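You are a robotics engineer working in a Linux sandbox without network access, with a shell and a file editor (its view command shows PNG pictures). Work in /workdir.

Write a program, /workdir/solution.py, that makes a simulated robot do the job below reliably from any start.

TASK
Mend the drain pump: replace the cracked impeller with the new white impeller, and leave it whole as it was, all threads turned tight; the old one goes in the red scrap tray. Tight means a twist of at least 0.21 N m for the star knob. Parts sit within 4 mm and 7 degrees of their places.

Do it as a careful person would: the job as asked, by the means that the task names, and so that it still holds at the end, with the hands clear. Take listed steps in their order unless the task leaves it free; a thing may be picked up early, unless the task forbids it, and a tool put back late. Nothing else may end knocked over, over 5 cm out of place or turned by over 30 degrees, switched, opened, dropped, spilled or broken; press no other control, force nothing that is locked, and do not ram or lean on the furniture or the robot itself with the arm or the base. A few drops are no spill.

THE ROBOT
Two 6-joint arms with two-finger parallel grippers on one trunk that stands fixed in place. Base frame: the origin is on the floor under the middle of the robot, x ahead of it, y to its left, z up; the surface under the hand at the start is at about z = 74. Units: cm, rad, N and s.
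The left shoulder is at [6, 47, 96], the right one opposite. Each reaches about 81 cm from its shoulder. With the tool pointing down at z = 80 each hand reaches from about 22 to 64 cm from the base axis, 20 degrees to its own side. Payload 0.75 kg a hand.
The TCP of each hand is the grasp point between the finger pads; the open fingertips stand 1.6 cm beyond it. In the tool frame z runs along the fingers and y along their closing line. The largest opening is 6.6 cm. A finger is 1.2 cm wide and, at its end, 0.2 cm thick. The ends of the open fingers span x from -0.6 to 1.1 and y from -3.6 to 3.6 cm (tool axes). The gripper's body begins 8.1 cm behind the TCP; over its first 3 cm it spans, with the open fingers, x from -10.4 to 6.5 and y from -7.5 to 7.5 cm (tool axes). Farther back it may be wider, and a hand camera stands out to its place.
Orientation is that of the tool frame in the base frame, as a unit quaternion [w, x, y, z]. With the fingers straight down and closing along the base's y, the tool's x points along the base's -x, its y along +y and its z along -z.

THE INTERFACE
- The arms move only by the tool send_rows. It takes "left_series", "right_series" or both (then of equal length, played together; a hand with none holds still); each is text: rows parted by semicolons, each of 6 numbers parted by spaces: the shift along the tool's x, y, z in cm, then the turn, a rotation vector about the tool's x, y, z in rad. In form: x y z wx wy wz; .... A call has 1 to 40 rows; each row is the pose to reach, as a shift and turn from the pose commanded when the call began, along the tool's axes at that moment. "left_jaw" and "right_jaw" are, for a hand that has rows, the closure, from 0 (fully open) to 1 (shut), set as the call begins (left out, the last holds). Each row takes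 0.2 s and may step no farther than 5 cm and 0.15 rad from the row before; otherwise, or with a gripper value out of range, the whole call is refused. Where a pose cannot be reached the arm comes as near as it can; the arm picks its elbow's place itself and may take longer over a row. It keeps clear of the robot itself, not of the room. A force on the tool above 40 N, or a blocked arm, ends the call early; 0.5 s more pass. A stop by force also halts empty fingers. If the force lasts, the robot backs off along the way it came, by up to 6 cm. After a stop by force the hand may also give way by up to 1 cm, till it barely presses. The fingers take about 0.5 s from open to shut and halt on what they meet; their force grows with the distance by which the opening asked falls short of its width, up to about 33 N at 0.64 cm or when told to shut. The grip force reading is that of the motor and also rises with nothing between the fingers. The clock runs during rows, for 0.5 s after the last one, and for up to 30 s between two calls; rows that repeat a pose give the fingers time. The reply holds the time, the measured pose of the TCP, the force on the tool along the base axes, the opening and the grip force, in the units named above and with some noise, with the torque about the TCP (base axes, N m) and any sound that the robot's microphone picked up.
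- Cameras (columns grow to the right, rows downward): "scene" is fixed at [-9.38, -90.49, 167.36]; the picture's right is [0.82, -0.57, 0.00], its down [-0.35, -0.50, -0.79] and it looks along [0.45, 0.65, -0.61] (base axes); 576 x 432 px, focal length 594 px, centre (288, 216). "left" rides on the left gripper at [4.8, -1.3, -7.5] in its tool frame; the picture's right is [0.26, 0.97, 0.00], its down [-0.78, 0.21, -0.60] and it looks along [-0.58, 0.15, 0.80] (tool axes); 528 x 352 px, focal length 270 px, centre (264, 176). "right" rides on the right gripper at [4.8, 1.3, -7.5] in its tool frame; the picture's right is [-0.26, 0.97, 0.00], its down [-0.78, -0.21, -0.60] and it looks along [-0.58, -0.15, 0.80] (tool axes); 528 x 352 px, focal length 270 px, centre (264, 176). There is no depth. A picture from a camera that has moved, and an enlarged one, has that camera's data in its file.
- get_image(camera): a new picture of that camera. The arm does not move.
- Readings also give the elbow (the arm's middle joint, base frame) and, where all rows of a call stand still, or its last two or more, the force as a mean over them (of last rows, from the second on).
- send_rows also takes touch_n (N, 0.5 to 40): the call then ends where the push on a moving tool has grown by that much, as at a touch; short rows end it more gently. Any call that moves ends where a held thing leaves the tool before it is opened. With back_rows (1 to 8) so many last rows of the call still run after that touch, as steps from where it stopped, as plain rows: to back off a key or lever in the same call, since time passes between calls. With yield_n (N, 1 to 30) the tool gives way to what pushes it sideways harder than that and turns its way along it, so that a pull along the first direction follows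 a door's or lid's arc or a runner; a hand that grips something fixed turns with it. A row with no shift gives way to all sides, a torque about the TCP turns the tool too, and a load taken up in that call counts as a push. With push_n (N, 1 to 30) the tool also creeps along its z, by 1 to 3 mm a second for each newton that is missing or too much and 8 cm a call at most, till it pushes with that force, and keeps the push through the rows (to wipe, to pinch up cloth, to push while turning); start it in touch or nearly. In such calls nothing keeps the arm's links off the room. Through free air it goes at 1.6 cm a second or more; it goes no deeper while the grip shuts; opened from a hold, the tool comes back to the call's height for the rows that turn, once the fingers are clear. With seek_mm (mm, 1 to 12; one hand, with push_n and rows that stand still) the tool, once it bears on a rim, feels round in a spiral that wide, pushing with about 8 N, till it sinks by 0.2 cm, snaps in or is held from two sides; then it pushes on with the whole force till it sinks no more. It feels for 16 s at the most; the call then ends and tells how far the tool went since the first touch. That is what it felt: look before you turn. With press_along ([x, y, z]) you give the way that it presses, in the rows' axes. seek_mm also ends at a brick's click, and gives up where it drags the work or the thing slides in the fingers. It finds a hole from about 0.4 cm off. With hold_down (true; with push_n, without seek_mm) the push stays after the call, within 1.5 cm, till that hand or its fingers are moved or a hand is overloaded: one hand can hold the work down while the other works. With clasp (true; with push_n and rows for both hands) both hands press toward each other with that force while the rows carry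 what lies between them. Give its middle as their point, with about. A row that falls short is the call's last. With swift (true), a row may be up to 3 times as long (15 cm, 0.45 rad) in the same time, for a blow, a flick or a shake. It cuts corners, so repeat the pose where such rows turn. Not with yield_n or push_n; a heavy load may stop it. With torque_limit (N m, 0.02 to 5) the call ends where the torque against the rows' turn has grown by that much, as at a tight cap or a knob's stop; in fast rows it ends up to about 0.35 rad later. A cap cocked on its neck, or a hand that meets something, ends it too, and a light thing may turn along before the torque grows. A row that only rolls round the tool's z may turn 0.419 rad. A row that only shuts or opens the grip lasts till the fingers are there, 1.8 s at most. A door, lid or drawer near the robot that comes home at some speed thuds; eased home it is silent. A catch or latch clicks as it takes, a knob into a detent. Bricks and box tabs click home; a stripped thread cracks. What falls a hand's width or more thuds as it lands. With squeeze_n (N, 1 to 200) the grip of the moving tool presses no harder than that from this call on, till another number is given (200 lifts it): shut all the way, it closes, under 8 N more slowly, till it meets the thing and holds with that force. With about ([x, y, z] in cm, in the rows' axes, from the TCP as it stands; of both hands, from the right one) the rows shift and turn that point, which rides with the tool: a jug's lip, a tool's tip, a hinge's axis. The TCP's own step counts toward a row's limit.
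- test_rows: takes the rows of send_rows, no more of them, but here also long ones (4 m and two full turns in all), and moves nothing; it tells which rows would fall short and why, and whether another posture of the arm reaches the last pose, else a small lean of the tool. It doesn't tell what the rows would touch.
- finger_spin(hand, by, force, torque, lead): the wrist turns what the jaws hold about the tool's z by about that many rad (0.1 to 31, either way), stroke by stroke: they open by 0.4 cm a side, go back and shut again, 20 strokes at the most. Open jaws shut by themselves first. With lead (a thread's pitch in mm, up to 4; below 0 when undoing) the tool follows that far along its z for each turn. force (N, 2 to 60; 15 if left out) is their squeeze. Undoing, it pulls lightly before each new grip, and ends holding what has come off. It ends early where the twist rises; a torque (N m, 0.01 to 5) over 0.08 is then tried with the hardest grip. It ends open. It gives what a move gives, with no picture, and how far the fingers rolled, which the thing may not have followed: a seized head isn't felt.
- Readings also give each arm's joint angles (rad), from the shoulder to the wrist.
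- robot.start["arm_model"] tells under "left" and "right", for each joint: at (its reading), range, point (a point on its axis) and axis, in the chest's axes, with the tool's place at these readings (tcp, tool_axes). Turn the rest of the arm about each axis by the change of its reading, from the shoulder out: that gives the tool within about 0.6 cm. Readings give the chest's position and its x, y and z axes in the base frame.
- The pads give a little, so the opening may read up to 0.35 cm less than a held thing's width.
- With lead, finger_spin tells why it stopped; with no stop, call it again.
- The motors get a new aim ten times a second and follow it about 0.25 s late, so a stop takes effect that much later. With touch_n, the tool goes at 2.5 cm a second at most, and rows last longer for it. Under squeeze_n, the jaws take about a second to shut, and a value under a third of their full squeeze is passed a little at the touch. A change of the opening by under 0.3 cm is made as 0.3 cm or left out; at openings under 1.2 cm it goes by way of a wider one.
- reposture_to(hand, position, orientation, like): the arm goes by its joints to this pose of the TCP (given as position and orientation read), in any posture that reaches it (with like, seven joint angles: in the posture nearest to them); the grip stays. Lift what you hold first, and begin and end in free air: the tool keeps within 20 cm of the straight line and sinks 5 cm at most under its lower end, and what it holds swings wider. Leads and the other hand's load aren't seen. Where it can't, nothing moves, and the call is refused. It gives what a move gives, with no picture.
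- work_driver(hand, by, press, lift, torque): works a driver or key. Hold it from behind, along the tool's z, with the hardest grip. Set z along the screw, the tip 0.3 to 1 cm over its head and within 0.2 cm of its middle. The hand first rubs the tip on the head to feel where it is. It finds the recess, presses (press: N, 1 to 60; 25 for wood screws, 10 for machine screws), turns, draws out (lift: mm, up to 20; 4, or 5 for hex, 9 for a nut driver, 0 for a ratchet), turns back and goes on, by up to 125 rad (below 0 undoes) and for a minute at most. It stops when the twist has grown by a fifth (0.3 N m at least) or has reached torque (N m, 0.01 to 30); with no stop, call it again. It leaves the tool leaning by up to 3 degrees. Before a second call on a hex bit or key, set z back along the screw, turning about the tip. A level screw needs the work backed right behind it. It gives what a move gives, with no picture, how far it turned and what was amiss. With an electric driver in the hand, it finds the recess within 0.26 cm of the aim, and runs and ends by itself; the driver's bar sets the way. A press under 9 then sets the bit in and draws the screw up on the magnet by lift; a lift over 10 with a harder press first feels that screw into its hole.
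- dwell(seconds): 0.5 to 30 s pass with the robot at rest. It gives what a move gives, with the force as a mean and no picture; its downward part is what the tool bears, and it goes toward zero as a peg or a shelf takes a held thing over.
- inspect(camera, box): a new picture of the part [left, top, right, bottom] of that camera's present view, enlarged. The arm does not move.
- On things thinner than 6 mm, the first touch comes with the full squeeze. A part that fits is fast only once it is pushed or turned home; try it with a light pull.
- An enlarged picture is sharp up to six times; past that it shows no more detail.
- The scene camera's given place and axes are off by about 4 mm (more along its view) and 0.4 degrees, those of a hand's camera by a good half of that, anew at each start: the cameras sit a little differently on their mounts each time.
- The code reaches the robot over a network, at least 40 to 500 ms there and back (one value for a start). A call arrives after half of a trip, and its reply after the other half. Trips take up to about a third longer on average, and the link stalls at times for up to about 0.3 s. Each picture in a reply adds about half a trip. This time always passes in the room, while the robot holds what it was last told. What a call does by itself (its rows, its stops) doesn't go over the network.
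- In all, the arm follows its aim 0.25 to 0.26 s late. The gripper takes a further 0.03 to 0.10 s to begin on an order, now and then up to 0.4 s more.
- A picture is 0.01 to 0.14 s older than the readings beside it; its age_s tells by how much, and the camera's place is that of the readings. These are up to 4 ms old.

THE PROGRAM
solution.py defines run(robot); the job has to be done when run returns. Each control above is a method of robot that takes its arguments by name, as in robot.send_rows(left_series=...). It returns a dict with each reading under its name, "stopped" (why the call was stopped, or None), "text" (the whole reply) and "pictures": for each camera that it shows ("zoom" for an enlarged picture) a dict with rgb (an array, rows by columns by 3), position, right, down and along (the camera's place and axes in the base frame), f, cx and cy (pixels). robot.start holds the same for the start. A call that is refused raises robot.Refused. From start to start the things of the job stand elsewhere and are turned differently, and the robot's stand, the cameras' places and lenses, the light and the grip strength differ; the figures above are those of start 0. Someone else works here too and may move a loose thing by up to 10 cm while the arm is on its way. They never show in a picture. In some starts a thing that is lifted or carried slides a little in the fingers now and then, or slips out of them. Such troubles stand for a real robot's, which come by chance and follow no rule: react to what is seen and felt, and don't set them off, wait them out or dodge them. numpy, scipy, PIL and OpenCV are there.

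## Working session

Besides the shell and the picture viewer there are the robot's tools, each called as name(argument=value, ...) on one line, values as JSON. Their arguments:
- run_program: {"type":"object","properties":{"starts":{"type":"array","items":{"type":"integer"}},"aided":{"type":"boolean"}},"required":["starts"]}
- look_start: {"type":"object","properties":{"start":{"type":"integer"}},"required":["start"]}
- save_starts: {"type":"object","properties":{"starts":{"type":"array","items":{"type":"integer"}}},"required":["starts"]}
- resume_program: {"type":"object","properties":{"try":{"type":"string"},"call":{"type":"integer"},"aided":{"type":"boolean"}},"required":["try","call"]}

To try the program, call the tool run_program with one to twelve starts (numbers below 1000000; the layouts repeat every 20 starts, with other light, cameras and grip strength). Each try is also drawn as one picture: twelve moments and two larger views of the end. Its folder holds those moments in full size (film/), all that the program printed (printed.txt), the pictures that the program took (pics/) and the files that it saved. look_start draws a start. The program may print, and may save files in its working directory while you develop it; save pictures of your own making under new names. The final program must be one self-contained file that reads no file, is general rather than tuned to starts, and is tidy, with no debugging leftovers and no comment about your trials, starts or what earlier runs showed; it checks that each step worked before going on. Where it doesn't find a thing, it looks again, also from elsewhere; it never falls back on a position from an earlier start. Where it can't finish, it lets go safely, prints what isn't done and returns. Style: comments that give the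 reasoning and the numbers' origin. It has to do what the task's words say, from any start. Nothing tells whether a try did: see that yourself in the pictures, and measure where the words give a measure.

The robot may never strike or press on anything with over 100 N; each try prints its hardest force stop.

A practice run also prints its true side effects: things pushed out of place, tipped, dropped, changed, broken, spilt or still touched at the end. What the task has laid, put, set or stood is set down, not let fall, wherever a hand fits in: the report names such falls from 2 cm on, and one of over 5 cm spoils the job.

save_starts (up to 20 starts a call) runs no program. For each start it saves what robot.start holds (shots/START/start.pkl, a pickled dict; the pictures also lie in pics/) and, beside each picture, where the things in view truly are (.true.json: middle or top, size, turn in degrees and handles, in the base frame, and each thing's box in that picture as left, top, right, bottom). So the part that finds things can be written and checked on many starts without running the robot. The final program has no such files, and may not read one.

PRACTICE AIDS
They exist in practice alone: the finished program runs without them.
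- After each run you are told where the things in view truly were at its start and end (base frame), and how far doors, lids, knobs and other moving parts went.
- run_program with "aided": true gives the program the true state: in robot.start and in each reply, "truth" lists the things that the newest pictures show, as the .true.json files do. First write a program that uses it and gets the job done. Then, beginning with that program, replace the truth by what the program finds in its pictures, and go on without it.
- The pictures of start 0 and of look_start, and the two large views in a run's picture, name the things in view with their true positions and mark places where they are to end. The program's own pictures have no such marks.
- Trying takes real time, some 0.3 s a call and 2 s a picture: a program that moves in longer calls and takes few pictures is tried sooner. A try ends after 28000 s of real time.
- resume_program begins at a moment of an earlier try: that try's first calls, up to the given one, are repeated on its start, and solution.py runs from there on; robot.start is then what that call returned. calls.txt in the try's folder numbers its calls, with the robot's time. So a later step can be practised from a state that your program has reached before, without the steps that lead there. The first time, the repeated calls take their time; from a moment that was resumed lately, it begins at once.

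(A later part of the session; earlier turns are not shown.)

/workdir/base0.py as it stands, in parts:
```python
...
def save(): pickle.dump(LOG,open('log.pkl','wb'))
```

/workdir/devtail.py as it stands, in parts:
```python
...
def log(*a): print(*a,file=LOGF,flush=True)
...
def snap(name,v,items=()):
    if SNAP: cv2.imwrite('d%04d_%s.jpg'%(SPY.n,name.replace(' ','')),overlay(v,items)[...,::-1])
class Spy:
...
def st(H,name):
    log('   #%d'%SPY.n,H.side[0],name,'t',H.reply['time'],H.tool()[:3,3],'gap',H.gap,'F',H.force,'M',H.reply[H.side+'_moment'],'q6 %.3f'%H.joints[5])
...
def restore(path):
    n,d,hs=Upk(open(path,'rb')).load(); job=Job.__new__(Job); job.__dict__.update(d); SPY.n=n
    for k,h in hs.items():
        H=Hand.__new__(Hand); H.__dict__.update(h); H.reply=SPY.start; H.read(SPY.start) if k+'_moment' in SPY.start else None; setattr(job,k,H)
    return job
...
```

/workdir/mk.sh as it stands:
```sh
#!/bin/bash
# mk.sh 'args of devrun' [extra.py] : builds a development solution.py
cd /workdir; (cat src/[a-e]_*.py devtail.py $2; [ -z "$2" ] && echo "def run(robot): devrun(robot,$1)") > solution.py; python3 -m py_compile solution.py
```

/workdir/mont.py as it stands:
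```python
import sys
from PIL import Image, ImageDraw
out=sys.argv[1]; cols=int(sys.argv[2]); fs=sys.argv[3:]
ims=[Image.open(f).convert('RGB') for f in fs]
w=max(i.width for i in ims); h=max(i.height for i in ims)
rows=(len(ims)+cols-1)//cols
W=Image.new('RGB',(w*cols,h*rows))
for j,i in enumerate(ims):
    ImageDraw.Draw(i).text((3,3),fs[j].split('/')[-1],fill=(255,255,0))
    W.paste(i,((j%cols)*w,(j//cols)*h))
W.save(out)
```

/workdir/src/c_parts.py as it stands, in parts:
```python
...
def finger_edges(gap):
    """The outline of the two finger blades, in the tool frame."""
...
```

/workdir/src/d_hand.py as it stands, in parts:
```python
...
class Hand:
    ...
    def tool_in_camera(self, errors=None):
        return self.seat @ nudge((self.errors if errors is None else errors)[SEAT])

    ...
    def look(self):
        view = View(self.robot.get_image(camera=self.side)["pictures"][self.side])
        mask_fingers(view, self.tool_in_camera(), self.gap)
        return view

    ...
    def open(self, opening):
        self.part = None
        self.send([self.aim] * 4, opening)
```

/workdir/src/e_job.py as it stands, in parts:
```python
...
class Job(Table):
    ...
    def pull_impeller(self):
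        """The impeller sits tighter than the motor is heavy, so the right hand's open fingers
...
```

```bash
cd /workdir && awk '/STEP 11/{p=1} p' runs/036_start17/log.txt | cut -c1-220 | sed -n 1,60p
```

```text
=== STEP 11 screwing on the second knob attempt 0 cpu 36
   #569 spot second knob [24.52 -2.51 74.01] [(0.91, 63), (0.89, 63), (0.89, 63), (0.89, 63), (0.53, 63), (0.59, 43)] [24.32 -2.58 74.31] y31.5 t0.2
   #571 spot second knob [24.32 -2.59 74.01] [(0.9, 91), (0.89, 91), (0.88, 91), (0.44, 92), (0.29, 90), (0.27, 88)] [24.38 -2.47 74.08] y31.1 t0.3
   #571 r obs second knob True 0.89/88 [24.41 -2.43 73.97] y30.6 t0.5
   #574 r obs second knob True 0.82/111 [24.39 -2.44 73.9 ] y30.8 t0.7
   #575 settled [ 0.22  0.28 -0.2 ] mm
   #576 r obs second knob False 0.04/139 [24.39 -2.44 73.9 ] y30.8 t0.7
   FAIL see the second knob isn't where it was share 0.03 145
>>>> Setback in screwing on the second knob : the second knob isn't where it was
     at screw_on:1427 > fetch:1071 > reach:1054 > see:889
CKPT 11_1 576
      truth motor [34.6, -15.5, 77.5] y-91.0 t0 | housing [33.2, -15.6, 82.6] y-91.0 t0 | impeller [34.6, -15.5, 80.6] y179.0 t0 | knob [32.6, 4.0, 76.5] y-108.0 t180 | knob [34.4, -21.2, 82.5] y39.0 t0 | impeller [53.6,
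=== STEP 11 screwing on the second knob attempt 1 cpu 37
   #584 r obs pump True 0.86/720 [ 34.64 -15.42  74.01] y-2.0 t0.1
--- recovered ['white impeller', 'lint guard', 'housing', 'first knob']
   #586 spot second knob [24.39 -2.44 74.01] [(0.59, 58), (0.55, 57), (0.46, 58), (0.5, 49), (0.47, 53), (0.51, 40)] [31.85  3.51 74.36] y10.8 t2.1
   #588 spot second knob [31.8   3.43 74.01] [(0.43, 88), (0.43, 90), (0.41, 88), (0.39, 86), (0.39, 85), (0.37, 86)] None
   #590 spot second knob [30.    4.   74.01] [(0.47, 69), (0.45, 64), (0.42, 70), (0.44, 62), (0.42, 67), (0.42, 63)] None
   #592 spot second knob [ 30.   -14.    74.01] [(0.95, 30), (0.93, 31), (0.58, 25), (0.48, 11), (0.0, 0), (0.0, 0)] None
   #594 spot second knob [50.    4.   74.01] [(0.55, 60), (0.53, 61), (0.5, 59), (0.43, 76), (0.45, 58), (0.39, 76)] None
   #596 spot second knob [ 50.   -14.    74.01] [(0.99, 23), (0.99, 23), (0.86, 29), (0.58, 28), (0.35, 71), (0.38, 54)] None
   #598 spot second knob [ 30.   -32.    74.01] [(0.44, 49), (0.36, 61), (0.7, 14), (0.37, 50), (0.41, 36), (0.33, 58)] None
   #600 spot second knob [ 50.   -32.    74.01] [(0.48, 75), (0.52, 60), (0.51, 56), (0.44, 63), (0.35, 80), (0.34, 81)] None
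   #602 spot second knob [ 30.   -50.    74.01] [(0.5, 53), (0.27, 95), (0.27, 89), (0.28, 77), (0.26, 89), (0.23, 88)] None
   #604 spot second knob [ 50.   -50.    74.01] [(0.74, 37), (0.5, 78), (0.64, 47), (0.44, 66), (0.42, 57), (0.36, 66)] [ 39.73 -43.76  75.11] y3.1 t79.8
   #606 spot second knob [ 42.25 -43.59  74.01] [(0.44, 71), (0.41, 80), (0.27, 81), (0.26, 85), (0.24, 83), (0.24, 81)] None
   #608 spot second knob [24.39 -2.44 74.01] [(0.66, 44), (0.54, 65), (0.5, 57), (0.5, 57), (0.44, 68), (0.44, 65)] [ 29.66 -12.96  75.32] y82.0 t82.3
   #610 spot second knob [ 29.98 -10.42  74.01] [(0.51, 57), (0.55, 42), (0.4, 66), (0.4, 46), (0.3, 80), (0.39, 44)] None
   #612 spot second knob [30.    4.   74.01] [(0.58, 66), (0.56, 67), (0.57, 66), (0.55, 64), (0.42, 68), (0.41, 66)] [32.97  3.35 74.44] y5.6 t2.7
   #614 spot second knob [33.03  3.24 74.01] [(0.47, 93), (0.46, 90), (0.41, 93), (0.41, 91), (0.39, 93), (0.38, 83)] None
   #616 spot second knob [ 30.   -14.    74.01] [(0.45, 75), (0.45, 54), (0.65, 26), (0.43, 55), (0.4, 60), (0.27, 71)] None
   #618 spot second knob [50.    4.   74.01] [(0.67, 58), (0.47, 59), (0.48, 58), (0.45, 57), (0.44, 55), (0.43, 55)] [52.96 15.29 74.43] y13.4 t4.3
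   #621 spot second knob [53.   15.1  74.01] [(0.5, 97), (0.5, 96), (0.51, 94), (0.46, 98), (0.45, 96), (0.4, 102)] None
   #624 spot second knob [ 50.   -14.    74.01] [(0.62, 60), (0.62, 59), (0.58, 54), (0.57, 54), (0.39, 56), (0.53, 29)] [ 39.2  -18.43  74.42] y-1.5 t1.1
   #626 spot second knob [ 39.18 -18.39  74.01] [(0.61, 51), (0.65, 33), (0.57, 36), (0.43, 37), (0.0, 0), (0.0, 0)] [ 37.58 -18.01  75.08] y-88.0 t84.1
   #626 r obs second knob False 0.43/98 [ 37.58 -18.01  75.08] y-88.0 t84.1
   #628 spot second knob [ 30.   -32.    74.01] [(0.54, 40), (0.48, 46), (0.45, 53), (0.41, 58), (0.41, 54), (0.47, 39)] None
   #630 spot second knob [ 50.   -32.    74.01] [(0.47, 81), (0.42, 77), (0.44, 44), (0.31, 55), (0.3, 54), (0.32, 45)] None
   #632 spot second knob [ 30.   -50.    74.01] [(0.41, 50), (0.37, 49), (0.32, 57), (0.32, 57), (0.31, 56), (0.3, 58)] None
   #634 spot second knob [ 50.   -50.    74.01] [(0.41, 63), (0.46, 49), (0.35, 68), (0.32, 67), (0.35, 54), (0.51, 25)] None
>>>> Setback in screwing on the second knob : the second knob is nowhere to be seen
     at screw_on:1427 > fetch:1069 > find:955
CKPT 11_2 634
      truth motor [34.6, -15.5, 77.5] y-91.0 t0 | housing [33.2, -15.6, 82.6] y-91.0 t0 | impeller [34.6, -15.5, 80.6] y179.0 t0 | knob [32.6, 4.0, 76.5] y-108.0 t180 | knob [34.4, -21.2, 82.5] y39.0 t0 | impeller [53.6,
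=== STEP 11 screwing on the second knob attempt 2 cpu 68
   #641 r obs pump True 0.85/711 [ 34.64 -15.42  74.01] y-2.0 t0.1
--- recovered ['white impeller', 'lint guard', 'housing', 'first knob']
   #643 spot second knob [24.39 -2.44 74.01] [(0.54, 58), (0.57, 50), (0.52, 56), (0.55, 46), (0.48, 55), (0.51, 40)] None
   #645 spot second knob [30.    4.   74.01] [(0.52, 65), (0.51, 63), (0.44, 66), (0.44, 63), (0.4, 68), (0.4, 68)] None
   #647 spot second knob [ 30.   -14.    74.01] [(0.59, 55), (0.6, 21), (0.34, 28), (0.26, 30), (0.0, 0), (0.0, 0)] [ 33.81 -17.77  75.73] y-91.6 t86.6
   #649 spot second knob [ 33.72 -20.34  74.01] [(0.86, 51), (0.5, 76), (0.72, 27), (0.45, 66), (0.37, 51), (0.25, 24)] [ 35.56 -17.91  75.45] y-90.2 t92.2
   #649 r obs second knob True 0.73/87 [ 35.42 -18.04  76.8 ] y-90.9 t94.3
>>>> Setback in screwing on the second knob : the second knob has fallen over
     at screw_on:1427 > fetch:1070
CKPT 11_3 649
      truth motor [34.6, -15.5, 77.5] y-91.0 t0 | housing [33.2, -15.6, 82.6] y-91.0 t0 | impeller [34.6, -15.5, 80.6] y179.0 t0 | knob [32.6, 4.0, 76.5] y-108.0 t180 | knob [34.4, -21.2, 82.5] y39.0 t0 | impeller [53.6,
=== STEP 11 screwing on the second knob attempt 3 cpu 73
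   #656 r obs pump True 0.87/718 [ 34.64 -15.42  74.01] y-2.0 t0.1
--- recovered ['white impeller', 'lint guard', 'housing', 'first knob']
   #658 spot second knob [ 35.42 -18.04  74.01] [(0.93, 17), (0.6, 35), (0.5, 47), (0.39, 65), (0.75, 13), (0.27, 76)] None
```

```bash
cd /workdir && awk '/STEP 2/{p=1} /STEP 3/{p=0} p' runs/036_start13/log.txt | grep -v settled | cut -c1-250 | tail -n +42 | grep -v "obs pump True"
```

```text
      mounted first knob True 0.88/176 [-0.   -0.    0.62] y32.8 t0.3
   #109 r shut t 275.3 [ 34.2  -18.91  85.75] gap 3.12 F [-0.6  1.   0.8] M [-0.02, 0.07, -0.02] q6 1.723
   #110 r roll -4.19 False t 279.2 [ 34.12 -18.86  85.82] gap 3.12 F [0.8 0.  0.7] M [-0.07, 0.14, -0.09] q6 -2.459
      mounted first knob True 0.89/172 [0.01 0.04 0.63] y31.8 t0.3
   #115 r shut t 290.6 [ 34.13 -18.79  85.67] gap 3.12 F [-0.3  0.8  0.6] M [-0.07, 0.09, -0.03] q6 1.737
   #116 r roll -4.19 False t 294.4 [ 34.19 -18.9   85.67] gap 3.12 F [-0.6 -1.3 -0.1] M [0.0, -0.05, 0.0] q6 -2.442
   #117 r shut t 296.2 [ 34.25 -18.85  85.72] gap 3.1 F [-0.6 -0.3  0. ] M [0.0, 0.03, -0.06] q6 -2.442
   #118 hold first knob 0.87/155 [ 0.07  0.02 -5.14] y-150.6 t0.3
   #120 hold first knob 0.83/156 [ 0.07  0.02 -5.14] y-150.7 t0.3
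      over seat [-0.1  -0.03  1.45] y30.7 t0.2
   !!#121 send_rows {} stopped in row 10 (right hand): the held thing left the tool; the commanded pose is now the measured one
>>>> Setback in taking off the first knob : the first knob slipped out of the fingers
     at take_off:1254 > move:756 > send:718
CKPT 2_1 122
      truth motor [33.8, -13.4, 77.5] y-90.0 t0 | housing [32.4, -13.4, 82.6] y-90.0 t0 | impeller [57.9, -46.7, 75.8] y-157.0 t0 | knob [33.8, -7.7, 82.5] y-90.0 t0 | knob [33.8, -19.1, 83.1] y25.0 t0 | scrap None y-90.0 tNone | tray [53.0, 6.0, 75.
=== STEP 2 taking off the first knob attempt 1 cpu 8
      mounted first knob True 0.81/117 [-0.   -0.01  0.62] y33.2 t0.2
--- recovered ['cracked impeller', 'lint guard', 'housing', 'second knob', 'first knob']
      mounted first knob True 0.90/110 [0.   0.   0.61] y33.0 t0.1
      mounted first knob True 0.87/144 [-0.01  0.    0.61] y32.9 t0.2
   #135 r shut t 330.7 [ 34.21 -19.01  85.69] gap 3.12 F [0.7 0.5 2. ] M [-0.13, 0.13, 0.0] q6 1.717
   !!#136 send_rows {'torque_limit': 0.15} stopped in row 3 (right hand): the torque grew by the amount asked; the commanded pose is now the measured one
   #137 r roll -4.19 True t 332.5 [ 34.19 -18.92  85.69] gap 3.06 F [ 0.9  0.6 -1.1] M [0.01, 0.03, -0.07] q6 1.569
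      mounted first knob True 0.90/179 [ 0.   -0.    0.58] y22.9 t0.2
   #142 r shut t 341.6 [ 34.17 -18.94  85.7 ] gap 3.1 F [ 1.3 -0.7  0.7] M [-0.2, -0.15, -0.02] q6 -0.199
   #143 hold first knob 0.84/148 [-0.03  0.03 -5.2 ] y-30.3 t0.5
   #145 hold first knob 0.80/149 [ 0.05 -0.01 -5.23] y-30.3 t0.6
      over seat [0.04 0.01 0.61] y24.8 t0.9
>>>> Setback in taking off the first knob : the first knob doesn't come off
     at take_off:1253
CKPT 2_2 146
      truth motor [33.6, -13.7, 77.5] y-92.0 t0 | housing [32.1, -13.7, 82.6] y-92.0 t0 | impeller [57.9, -46.7, 75.8] y-157.0 t0 | knob [33.7, -8.0, 82.5] y-92.0 t0 | knob [33.4, -19.4, 83.1] y15.0 t0 | scrap None y-90.0 tNone | board [53.0, -44.0, 
=== STEP 2 taking off the first knob attempt 2 cpu 9
--- recovered ['cracked impeller', 'lint guard', 'housing', 'second knob', 'first knob']
      mounted first knob True 0.92/105 [0.01 0.   0.62] y24.8 t0.1
      mounted first knob True 0.83/148 [ 0.   -0.    0.59] y24.8 t0.3
   #165 r shut t 382.9 [ 33.76 -19.23  85.7 ] gap 3.12 F [ 0.4  0.6 -0.1] M [-0.01, 0.04, -0.04] q6 1.895
   #166 r roll -4.19 False t 386.7 [ 33.84 -19.26  85.75] gap 3.12 F [ 0.2 -0.6 -1.2] M [0.05, -0.05, -0.08] q6 -2.283
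      mounted first knob True 0.89/179 [ 0.01 -0.01  0.63] y24.9 t0.4
   #172 r shut t 399.3 [ 33.8  -19.24  85.82] gap 3.12 F [-0.6 -1.3 -0.3] M [0.01, 0.07, 0.01] q6 1.890
   #173 r roll -4.19 False t 403.1 [ 33.8  -19.21  85.82] gap 3.12 F [ 0.6 -0.1  0.1] M [-0.07, 0.11, -0.03] q6 -2.290
   #174 r shut t 405.0 [ 33.8  -19.21  85.82] gap 3.1 F [0.5 0.2 0.7] M [-0.03, 0.09, -0.06] q6 -2.293
   #175 hold first knob 0.88/150 [ 0.01  0.03 -5.31] y-150.0 t0.6
   #177 hold first knob 0.87/151 [ 0.01  0.03 -5.31] y-150.0 t0.6
      over seat [0.07 0.07 1.56] y24.6 t0.6
   !!#178 send_rows {} stopped in row 9 (right hand): the held thing left the tool; the commanded pose is now the measured one
>>>> Setback in taking off the first knob : the first knob slipped out of the fingers
     at take_off:1254 > move:756 > send:718
CKPT 2_3 179
      truth motor [33.6, -13.7, 77.5] y-92.0 t0 | housing [32.1, -13.7, 82.6] y-92.0 t0 | impeller [57.9, -46.7, 75.8] y-157.0 t0 | knob [33.7, -8.0, 82.5] y-92.0 t0 | knob [33.4, -19.4, 83.1] y135.0 t0 | scrap None y-90.0 tNone | board [53.0, -44.0,
=== STEP 2 taking off the first knob attempt 3 cpu 10
      mounted first knob True 0.83/118 [0.01 0.   0.6 ] y24.5 t0.1
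--- recovered ['cracked impeller', 'lint guard', 'housing', 'second knob', 'first knob']
      mounted first knob True 0.89/109 [-0.    0.01  0.63] y24.3 t0.1
      mounted first knob True 0.87/141 [-0.   -0.    0.61] y24.1 t0.1
   #195 r shut t 445.4 [ 33.79 -19.14  85.85] gap 3.12 F [-1.4 -0.2  1.2] M [-0.04, 0.08, 0.01] q6 1.901
   !!#196 send_rows {'torque_limit': 0.15} stopped in row 7 (right hand): the held thing left the tool; the commanded pose is now the measured one
>>>> Setback in taking off the first knob : stopped in row 7 (right hand): the held thing left the tool; the commanded pose is now the measured one
     at take_off:1243 > unscrew:1227 > roll:789 > send:720
CKPT 2_4 197
      truth motor [34.6, -13.6, 77.5] y-83.0 t0 | housing [33.2, -13.7, 82.6] y-83.0 t0 | impeller [57.9, -46.7, 75.8] y-157.0 t0 | knob [34.0, -7.9, 82.5] y-83.0 t0 | knob [35.3, -19.2, 83.1] y145.0 t0 | scrap None y-90.0 tNone | board [53.0, -44.0,
=== STEP 2 taking off the first knob attempt 4 cpu 10
--- recovered ['cracked impeller', 'lint guard', 'housing', 'second knob', 'first knob']
      mounted first knob True 0.89/110 [-0.    0.01  0.64] y16.8 t0.2
      mounted first knob True 0.86/143 [-0.    0.    0.62] y16.6 t0.2
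   #211 r shut t 476.6 [ 35.79 -19.    85.77] gap 3.12 F [-0.7  0.7  0.6] M [-0.11, 0.08, 0.02] q6 1.845
   !!#212 send_rows {'torque_limit': 0.15} stopped in row 4 (right hand): the torque grew by the amount asked; the commanded pose is now the measured one
   #213 r roll -4.19 True t 479.1 [ 35.66 -18.9   85.77] gap 2.98 F [-0.6  0.5  0.1] M [-0.03, 0.1, 0.01] q6 1.084
      mounted first knob True 0.85/173 [ 0.03 -0.01  0.57] y20.5 t0.4
   #218 r shut t 488.6 [ 35.97 -18.88  85.75] gap 3.1 F [-0.8  0.5  0.2] M [0.13, -0.05, -0.01] q6 -0.325
   #219 hold first knob 0.85/151 [-0.22  0.02 -5.18] y-29.9 t0.7
   #221 hold first knob 0.84/146 [-0.18 -0.   -5.2 ] y-30.0 t0.4
      over seat [0.14 0.04 1.4 ] y21.0 t0.3
   #225 hold first knob 0.85/146 [-0.18 -0.01 -5.19] y-30.1 t0.4
   #226 r push [-0. -0. -2.] goal [ 25.77 -26.03  79.1 ] t 503.0 [ 25.75 -26.03  79.2 ] gap 3.1 F [-0.1 -0.9  5.2] M [-0.09, -0.12, -0.02] q6 -0.279
   #230 r obs first knob True 0.84/127 [ 25.62 -26.18  74.08] y29.0 t0.2
      truth motor [34.6, -13.7, 77.5] y-83.0 t0 | housing [33.2, -13.8, 82.6] y-83.0 t0 | impeller [57.9, -46.7, 75.8] y-157.0 t0 | knob [34.0, -8.0, 82.5] y-83.0 t0 | knob [25.1, -26.4, 76.5] y141.0 t0
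CKPT 3 230
```

```bash
cd /workdir && awk '/STEP 6/{p=1} /STEP 7/{p=0} p' runs/036_start14/log.txt | grep -v settled | cut -c1-250 | tail -n +16 | grep -v "obs pump True"; ls runs/036_start14/pics | sed -n 1,200p | tr '\n' ' ' | cut -c1-1500; python3 mont.py m0.png 2 runs/036_start5/d0286_crackedimpeller.jpg runs/036_start5/d0302_crackedimpeller.jpg runs/036_start5/d0306_crackedimpeller.jpg runs/036_start4*/d0306_crackedimpeller.jpg 2>/dev/null || python3 mont.py m0.png 2 runs/036_start5/d0286_crackedimpeller.jpg runs/036_start5/d0302_crackedimpeller.jpg runs/036_start5/d0306_crackedimpeller.jpg runs/036_start5/d0293_pump.jpg
```

```text
   #295 l shut t 702.2 [ 34.66 -15.01  82.03] gap 3.67 F [-0.6  2.9 -0.5] M [-0.08, 0.03, 0.0] q6 -1.016
   #296 hold cracked impeller 0.84/350 [-1.41  0.03 -1.9 ] y89.9 t44.8
   #297 l push [0. 0. 6.] goal [ 34.66 -15.01  82.03] t 705.9 [ 34.7  -15.03  82.04] gap 3.67 F [-0.4 -0.6 -8. ] M [0.15, 0.03, 0.04] q6 -1.018
   #298 l push [0. 0. 9.] goal [ 34.66 -15.01  82.03] t 708.5 [ 34.68 -15.01  82.06] gap 3.67 F [ -2.7   1.1 -11.7] M [-0.13, -0.04, 0.03] q6 -1.012
   !!#299 send_rows {} heard: pop
   #299 l push [ 0.  0. 12.] goal [ 34.66 -15.01  82.03] t 710.9 [ 34.67 -15.07  82.33] gap 3.67 F [-3.7 10.5 -5.6] M [0.11, 0.02, 0.02] q6 -1.028
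>>>> Setback in scrapping the cracked impeller : the red tray is nowhere to be seen
     at scrap:1322 > find_tray:990
CKPT 6_1 336
      truth motor [35.0, -15.4, 77.5] y-91.0 t0 | guard [35.0, -31.4, 75.4] y-91.0 t0 | housing [27.7, -43.5, 77.3] y-91.0 t0 | impeller [53.0, -30.5, 75.8] y-90.0 t0 | knob [24.9, -2.3, 76.5] y22.0 t0 | knob [25.0, -28.5, 76.5] y142.0 t0 | impeller 
=== STEP 6 scrapping the cracked impeller attempt 1 cpu 14
--- recovered []
   !!#355 send_rows {} heard: thud|stopped in row 10 (left hand): the held thing left the tool; the commanded pose is now the measured one
>>>> Setback in scrapping the cracked impeller : the cracked impeller slipped out of the fingers
     at scrap:1322 > find_tray:981 > vantages:932 > travel:1032 > move:756 > send:718
CKPT 6_2 356
      truth motor [35.0, -15.4, 77.5] y-91.0 t0 | guard [35.0, -31.4, 75.4] y-91.0 t0 | housing [27.7, -43.5, 77.3] y-91.0 t0 | impeller [53.0, -30.5, 75.8] y-90.0 t0 | knob [24.9, -2.3, 76.5] y22.0 t0 | knob [25.0, -28.5, 76.5] y142.0 t0 | impeller 
=== STEP 6 scrapping the cracked impeller attempt 2 cpu 14
--- recovered []
   #366 spot cracked impeller [23.93 40.55 74.  ] [(0.89, 130), (0.88, 129), (0.88, 126), (0.7, 123), (0.7, 122), (0.7, 121)] [24.99 40.78 74.27] y-14.0 t0.7
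   #368 spot cracked impeller [25.   40.77 74.  ] [(0.93, 179), (0.93, 175), (0.92, 174), (0.81, 174), (0.74, 181), (0.73, 176)] [25.05 40.78 74.09] y75.0 t0.3
   #368 l obs cracked impeller True 0.91/174 [25.12 40.76 74.02] y75.1 t0.2
   #370 tray [51.49 20.68 74.  ]
   #373 spot cracked impeller [25.12 40.76 74.  ] [(0.89, 132), (0.89, 131), (0.89, 126), (0.87, 132), (0.87, 127), (0.81, 131)] [24.94 40.79 74.33] y-14.0 t1.0
   #375 spot cracked impeller [24.96 40.78 74.  ] [(0.92, 171), (0.86, 173), (0.75, 172), (0.71, 174), (0.71, 170), (0.69, 168)] [25.06 40.8  74.1 ] y75.5 t0.4
   #375 l obs cracked impeller True 0.92/171 [25.11 40.79 74.03] y75.4 t0.3
   #378 l obs cracked impeller True 0.90/264 [25.12 40.76 74.05] y75.3 t0.1
   #381 l obs cracked impeller True 0.89/324 [25.17 40.76 74.11] y75.2 t0.2
   #384 l shut t 899.0 [25.19 40.72 76.12] gap 3.67 F [0.2 0.6 2.6] M [-0.03, 0.13, -0.02] q6 0.110
   #385 hold cracked impeller 0.77/350 [ 0.05  0.02 -1.98] y89.9 t0.4
   #388 tray [51.29 20.5  74.  ]
   #389 hold cracked impeller 0.84/343 [ 0.06  0.02 -2.  ] y89.8 t0.6
   #392 hold cracked impeller 0.85/348 [ 0.06  0.02 -1.99] y89.8 t0.9
   #393 l push [-0. -0. -1.] goal [51.23 20.52 76.44] t 917.5 [51.1  20.51 76.51] gap 3.67 F [-0.7 -0.7  3.3] M [0.08, 0.02, 0.02] q6 0.049
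   #399 spot cracked impeller [51.18 20.48 74.  ] [(0.88, 130), (0.88, 131), (0.88, 131), (0.87, 131), (0.86, 132), (0.81, 126)] [51.15 20.34 74.54] y59.7 t0.5
   #401 spot cracked impeller [51.16 20.34 74.  ] [(0.93, 176), (0.93, 175), (0.92, 172), (0.9, 170), (0.77, 169), (0.72, 172)] [51.14 20.38 74.53] y59.7 t0.4
   #401 l obs cracked impeller True 0.94/173 [51.12 20.39 74.55] y59.7 t0.3
   #403 tray [51.43 20.33 74.  ]
      truth motor [35.0, -15.4, 77.5] y-91.0 t0 | housing [27.7, -43.5, 77.3] y-91.0 t0 | impeller [53.0, -30.5, 75.8] y-90.0 t0 | knob [24.9, -2.3, 76.5] y22.0 t0 | knob [25.0, -28.5, 76.5] y142.0 t0 | impeller [51.5, 20.6, 75.4] y-30.0 t0
CKPT 7 404
000_left.json 000_left.png 000_right.json 000_right.png 000_scene.json 000_scene.png 006_right.json 006_right.png 009_right.json 009_right.png 011_right.json 011_right.png 014_right.json 014_right.png 017_right.json 017_right.png 019_right.json 019_right.png 022_right.json 022_right.png 024_right.json 024_right.png 028_right.json 028_right.png 046_right.json 046_right.png 048_right.json 048_right.png 051_right.json 051_right.png 054_right.json 054_right.png 056_right.json 056_right.png 059_right.json 059_right.png 062_right.json 062_right.png 067_right.json 067_right.png 074_right.json 074_right.png 082_right.json 082_right.png 090_right.json 090_right.png 098_right.json 098_right.png 106_right.json 106_right.png 115_right.json 115_right.png 122_right.json 122_right.png 129_right.json 129_right.png 136_right.json 136_right.png 142_right.json 142_right.png 144_right.json 144_right.png 148_right.json 148_right.png 154_right.json 154_right.png 157_right.json 157_right.png 160_right.json 160_right.png 164_right.json 164_right.png 171_right.json 171_right.png 177_right.json 177_right.png 184_right.json 184_right.png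 191_right.json 191_right.png 199_right.json 199_right.png 206_right.json 206_right.png 213_right.json 213_right.png 220_right.json 220_right.png 227_right.json 227_right.png 234_right.json 234_right.png 241_right.json 241_right.png 243_right.json 243_right.png 248_right.json 248_right.png 253_right.json 253_right.png 256_right.json 256_right.png 259_right.json 259_righ
```

View /workdir/m0.png

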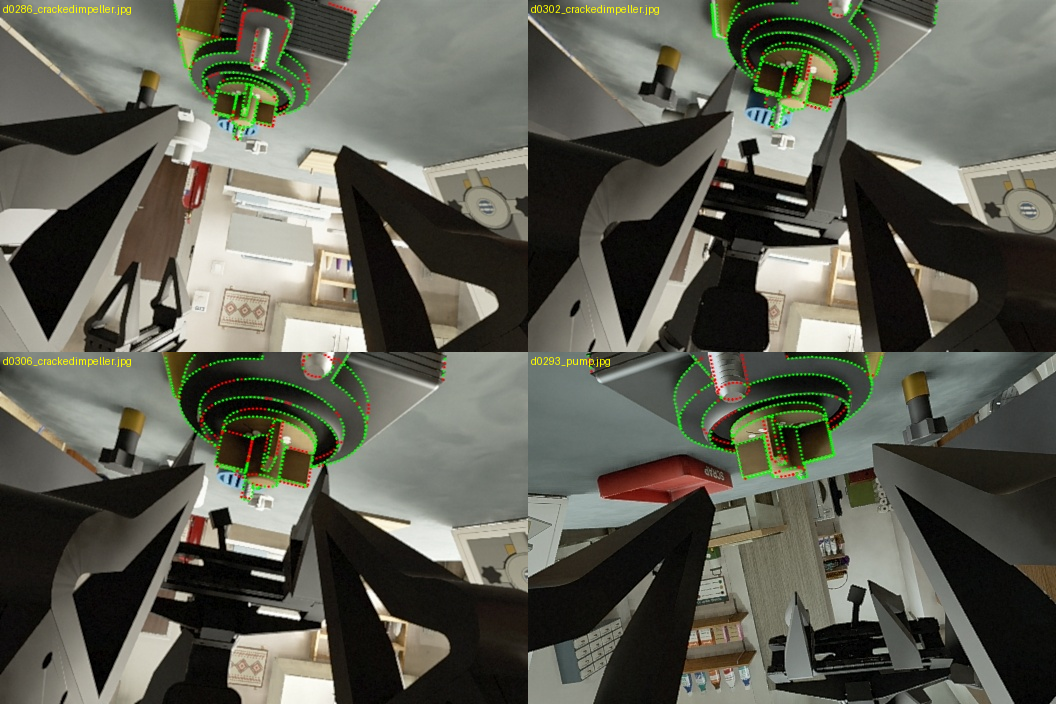

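```bash
cd /workdir && f=$(ls runs/036_start14/pics/3[0-5]*_left.png | head -9); echo $f; python3 mont.py m1.png 3 $f
```

```text
runs/036_start14/pics/308_left.png runs/036_start14/pics/310_left.png runs/036_start14/pics/312_left.png runs/036_start14/pics/314_left.png runs/036_start14/pics/315_left.png runs/036_start14/pics/333_left.png runs/036_start14/pics/336_left.png runs/036_start14/pics/341_left.png runs/036_start14/pics/352_left.png
```

View /workdir/m1.png

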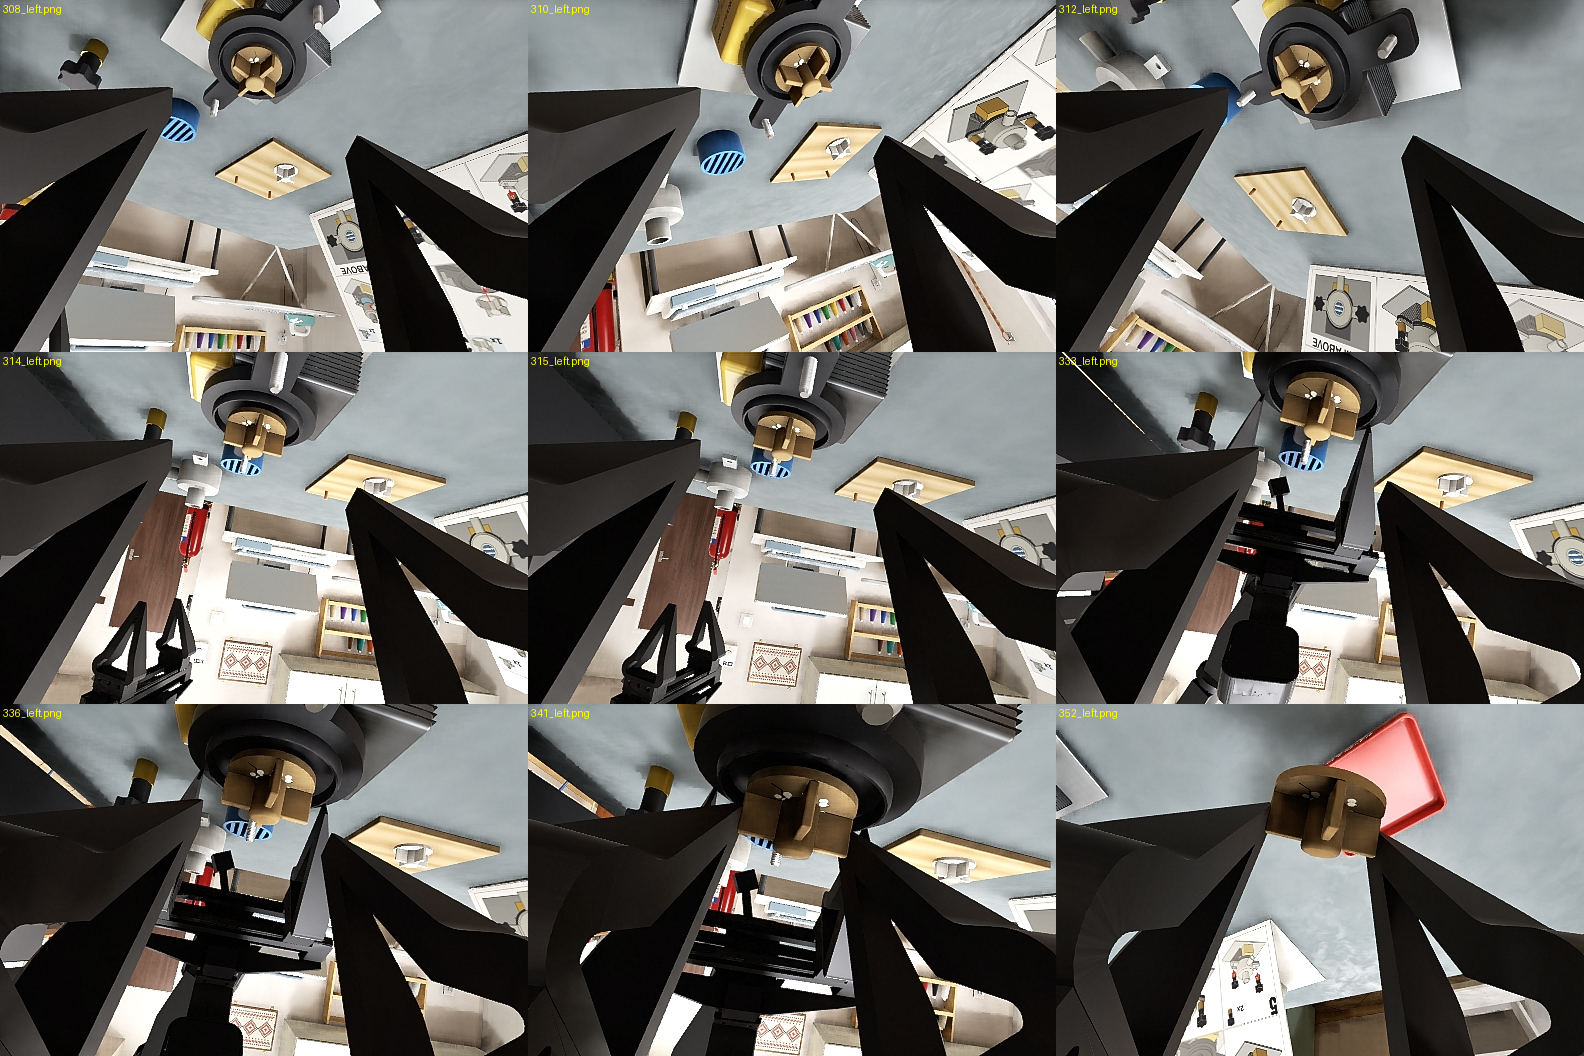

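```bash
cd /workdir && f=$(ls runs/036_start14/pics/3[5-9]*_left.png runs/036_start14/pics/4[0-2]*_left.png | sed -n 2,17p); python3 mont.py m1.png 4 $f; python3 -c "
from PIL import Image; im=Image.open('/workdir/m1.png'); im.resize((im.width*2//3,im.height*2//3)).save('/workdir/m1.png')"
```

```text
(no output)
```

View /workdir/m1.png

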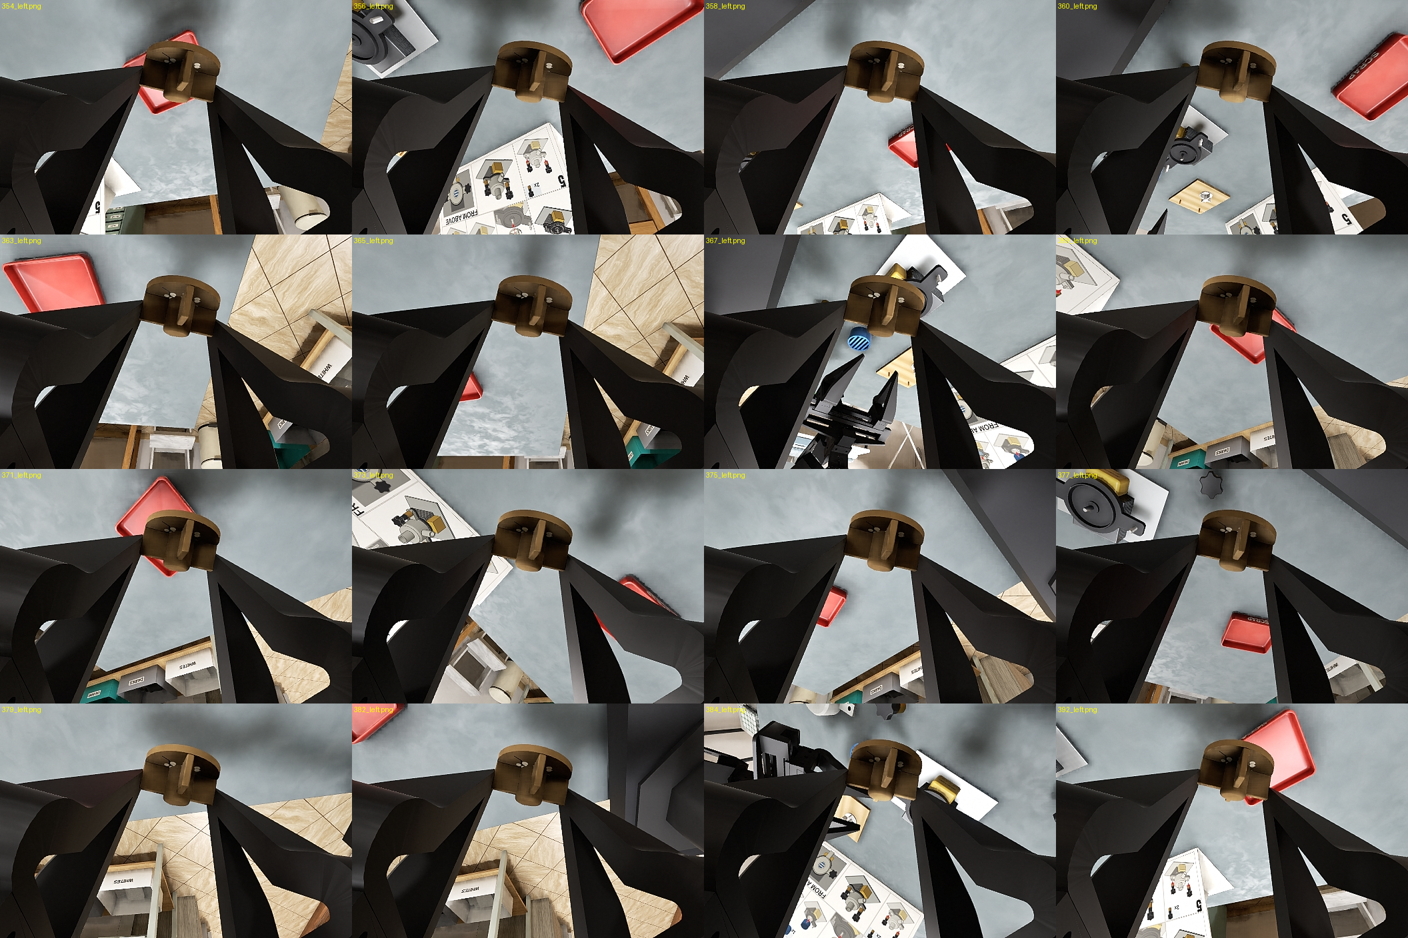

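```bash
cd /workdir && grep CKPT runs/036_start5/log.txt | tail -7 | head -3; cat > exp15.py <<'EOF'

_settle=Hand.settle
def settle2(H,goal,*a,**k):
    _settle(H,goal,*a,**k)
    if H.side=='left':
        st(H,'settled'); log('  errors',H.errors[:21]*np.r_[[57.3]*6,[1]*6,[57.3]*9])
        v=H.look(); snap('fing',v,[]); v.blocked[:]=0; v.fields={}; snap('fing2',v,[(finger_edges(H.gap),H.tool_in_camera())])
        J.right.look()
Hand.settle=settle2
def run(robot):
    global J
    robot=Spy(robot); J=job=restore('/workdir/runs/036_start5/ck_6.pkl')
    try: job.pull_impeller()
    except Setback as e: log(e); job.left.look(); job.right.look()
EOF
./mk.sh x exp15.py
```

```text
CKPT 5 252
CKPT 6 275
CKPT 6_1 310
```

resume_program(try="036_start5", call=275, aided=true)

```text
start 5: the program ran to its end; ended at 820 s after 43 calls; force stops 0; side effects: dp motor is still touched; dp old is still touched; picture: runs/037_start5/film.png
truly, at the start (base frame, cm): pump motor middle [49.0, -19.0, 77.5], turned -90.0 degrees; pump housing middle [47.6, -19.0, 82.6], turned -90.0 degrees; white impeller middle [39.6, -45.7, 75.0], turned -74.0 degrees; star knob middle [49.0, -13.3, 82.5], turned -90.0 degrees; star knob middle [49.0, -24.7, 82.5], turned -90.0 degrees; scrap top [53.0, 6.0, 74.4], turned -90.0 degrees; red scrap tray middle [53.0, 6.0, 75.2], turned -90.0 degrees; spares board middle [56.0, -48.0, 75.1], turned -82.0 degrees
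truly, at the end (base frame, cm): pump motor middle [35.6, -15.2, 77.5], turned -90.0 degrees; lint guard middle [35.5, -31.1, 75.4], turned -90.0 degrees; pump housing middle [26.5, -43.3, 77.3], turned -89.0 degrees; white impeller middle [39.6, -45.7, 75.0], turned -74.0 degrees; star knob middle [25.8, -2.5, 76.5], turned 24.0 degrees; star knob middle [25.4, -28.3, 76.5], turned 22.0 degrees; cracked impeller middle [35.6, -15.2, 80.6], turned -90.0 degrees; red scrap tray middle [53.0, 6.0, 75.2], turned -90.0 degrees; spares board middle [56.0, -48.0, 75.1], turned -82.0 degrees; drain pump leaflet middle [76.1, -17.2, 87.3], turned -89.0 degrees
```

```bash
cd /workdir && cut -c1-220 runs/037_start5/log.txt | tail -22; ls runs/037_start5/pics runs/037_start5/*.jpg | tr '\n' ' '; cd runs/037_start5; python3 ../../mont.py ../../m0.png 2 $(ls d*fing2.jpg | tail -2) $(ls pics/*_right.png | tail -2) $(ls pics/*_left.png | tail -2)
```

```text
   #286 l obs pump True 0.75/645 [ 36.45 -15.63  73.99] y0.3 t0.0
      mounted cracked impeller True 0.83/226 [0.02 0.01 0.03] y1.5 t0.5
   #290 r obs pump True 0.82/543 [ 36.15 -14.96  74.  ] y0.0 t0.0
   #293 settled [0.22 0.48 0.87] mm
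   #294 r obs pump True 0.78/686 [ 36.16 -14.96  74.  ] y0.2 t0.0
   #296 settled [ 0.06  0.04 -0.42] mm
   #297 r push [-0. -0. -5.] goal [ 36.17 -17.25  80.95] t 785.8 [ 36.3  -17.26  80.93] gap 6.0 F [1.1 0.8 4.7] M [0.02, 0.1, 0.03] q6 -2.667
   #298 r push [ -0.  -0. -26.] goal [ 36.17 -17.25  80.95] t 790.9 [ 36.14 -17.32  80.91] gap 6.0 F [-2.1 -1.1 29. ] M [0.21, -0.1, -0.01] q6 -2.663
   #301 settled [-0.01 -1.3  -0.89] mm
   #301 l settled t 798.0 [ 36.31 -11.04  86.  ] gap 4.6 F [ 0.2 -0.6  0.4] M [0.02, 0.04, -0.02] q6 -1.096
  errors [-0.56 -0.02  0.69 -0.94 -0.49 -0.39 -0.21  0.51  1.31 -0.01  0.01  0.11  0.04 -0.36 -0.   -0.    0.    0.   -0.   -0.   -0.  ]
   #304 l obs pump True 0.78/678 [ 36.45 -15.64  73.99] y0.4 t0.0
      mounted cracked impeller True 0.77/281 [0.01 0.02 0.04] y0.9 t0.3
   #307 settled [-1.78  0.1  -1.72] mm
   #307 l settled t 806.4 [ 36.22 -13.02  83.8 ] gap 4.6 F [-1.6  1.1 -0.2] M [-0.04, -0.02, 0.03] q6 -1.054
  errors [-0.58  0.11  0.66 -0.89 -0.33 -0.37 -0.22  0.52  1.32 -0.01  0.02  0.12  0.04 -0.31 -0.   -0.    0.    0.    0.    0.    0.  ]
   #310 l obs pump True 0.71/752 [ 36.46 -15.64  73.99] y0.4 t0.0
      mounted cracked impeller True 0.68/331 [0.01 0.02 0.02] y0.4 t0.3
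   #313 settled [-0.34 -2.18  3.29] mm
   #313 l settled t 814.9 [ 36.42 -15.37  82.17] gap 4.6 F [-0.1 -2.6  1.7] M [-0.08, 0.07, 0.1] q6 -0.974
  errors [-0.62  0.11  0.53 -0.91 -0.22 -0.53 -0.22  0.52  1.3  -0.02  0.02  0.12  0.03 -0.26 -0.   -0.   -0.   -0.   -0.    0.   -0.  ]
the fingers stand 3.2 cm apart at the cracked impeller
runs/037_start5/d0279_pump.jpg runs/037_start5/d0281_pump.jpg runs/037_start5/d0283_pump.jpg runs/037_start5/d0285_pump.jpg runs/037_start5/d0286_crackedimpeller.jpg runs/037_start5/d0290_pump.jpg runs/037_start5/d0294_pump.jpg runs/037_start5/d0302_fing.jpg runs/037_start5/d0302_fing2.jpg runs/037_start5/d0304_crackedimpeller.jpg runs/037_start5/d0308_fing.jpg runs/037_start5/d0308_fing2.jpg runs/037_start5/d0310_crackedimpeller.jpg runs/037_start5/d0314_fing.jpg runs/037_start5/d0314_fing2.jpg  runs/037_start5/pics: 323_right.json 323_right.png 327_left.json 327_left.png 329_left.json 329_left.png 331_left.json 331_left.png 334_left.json 334_left.png 335_left.json 335_left.png 339_right.json 339_right.png 343_right.json 343_right.png 352_left.json 352_left.png 353_right.json 353_right.png 354_left.json 354_left.png 358_left.json 358_left.png 359_right.json 359_right.png 360_left.json 360_left.png 364_left.json 364_left.png 365_right.json 365_right.png 367_left.json 367_left.png 368_right.json 368_right.png 
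```

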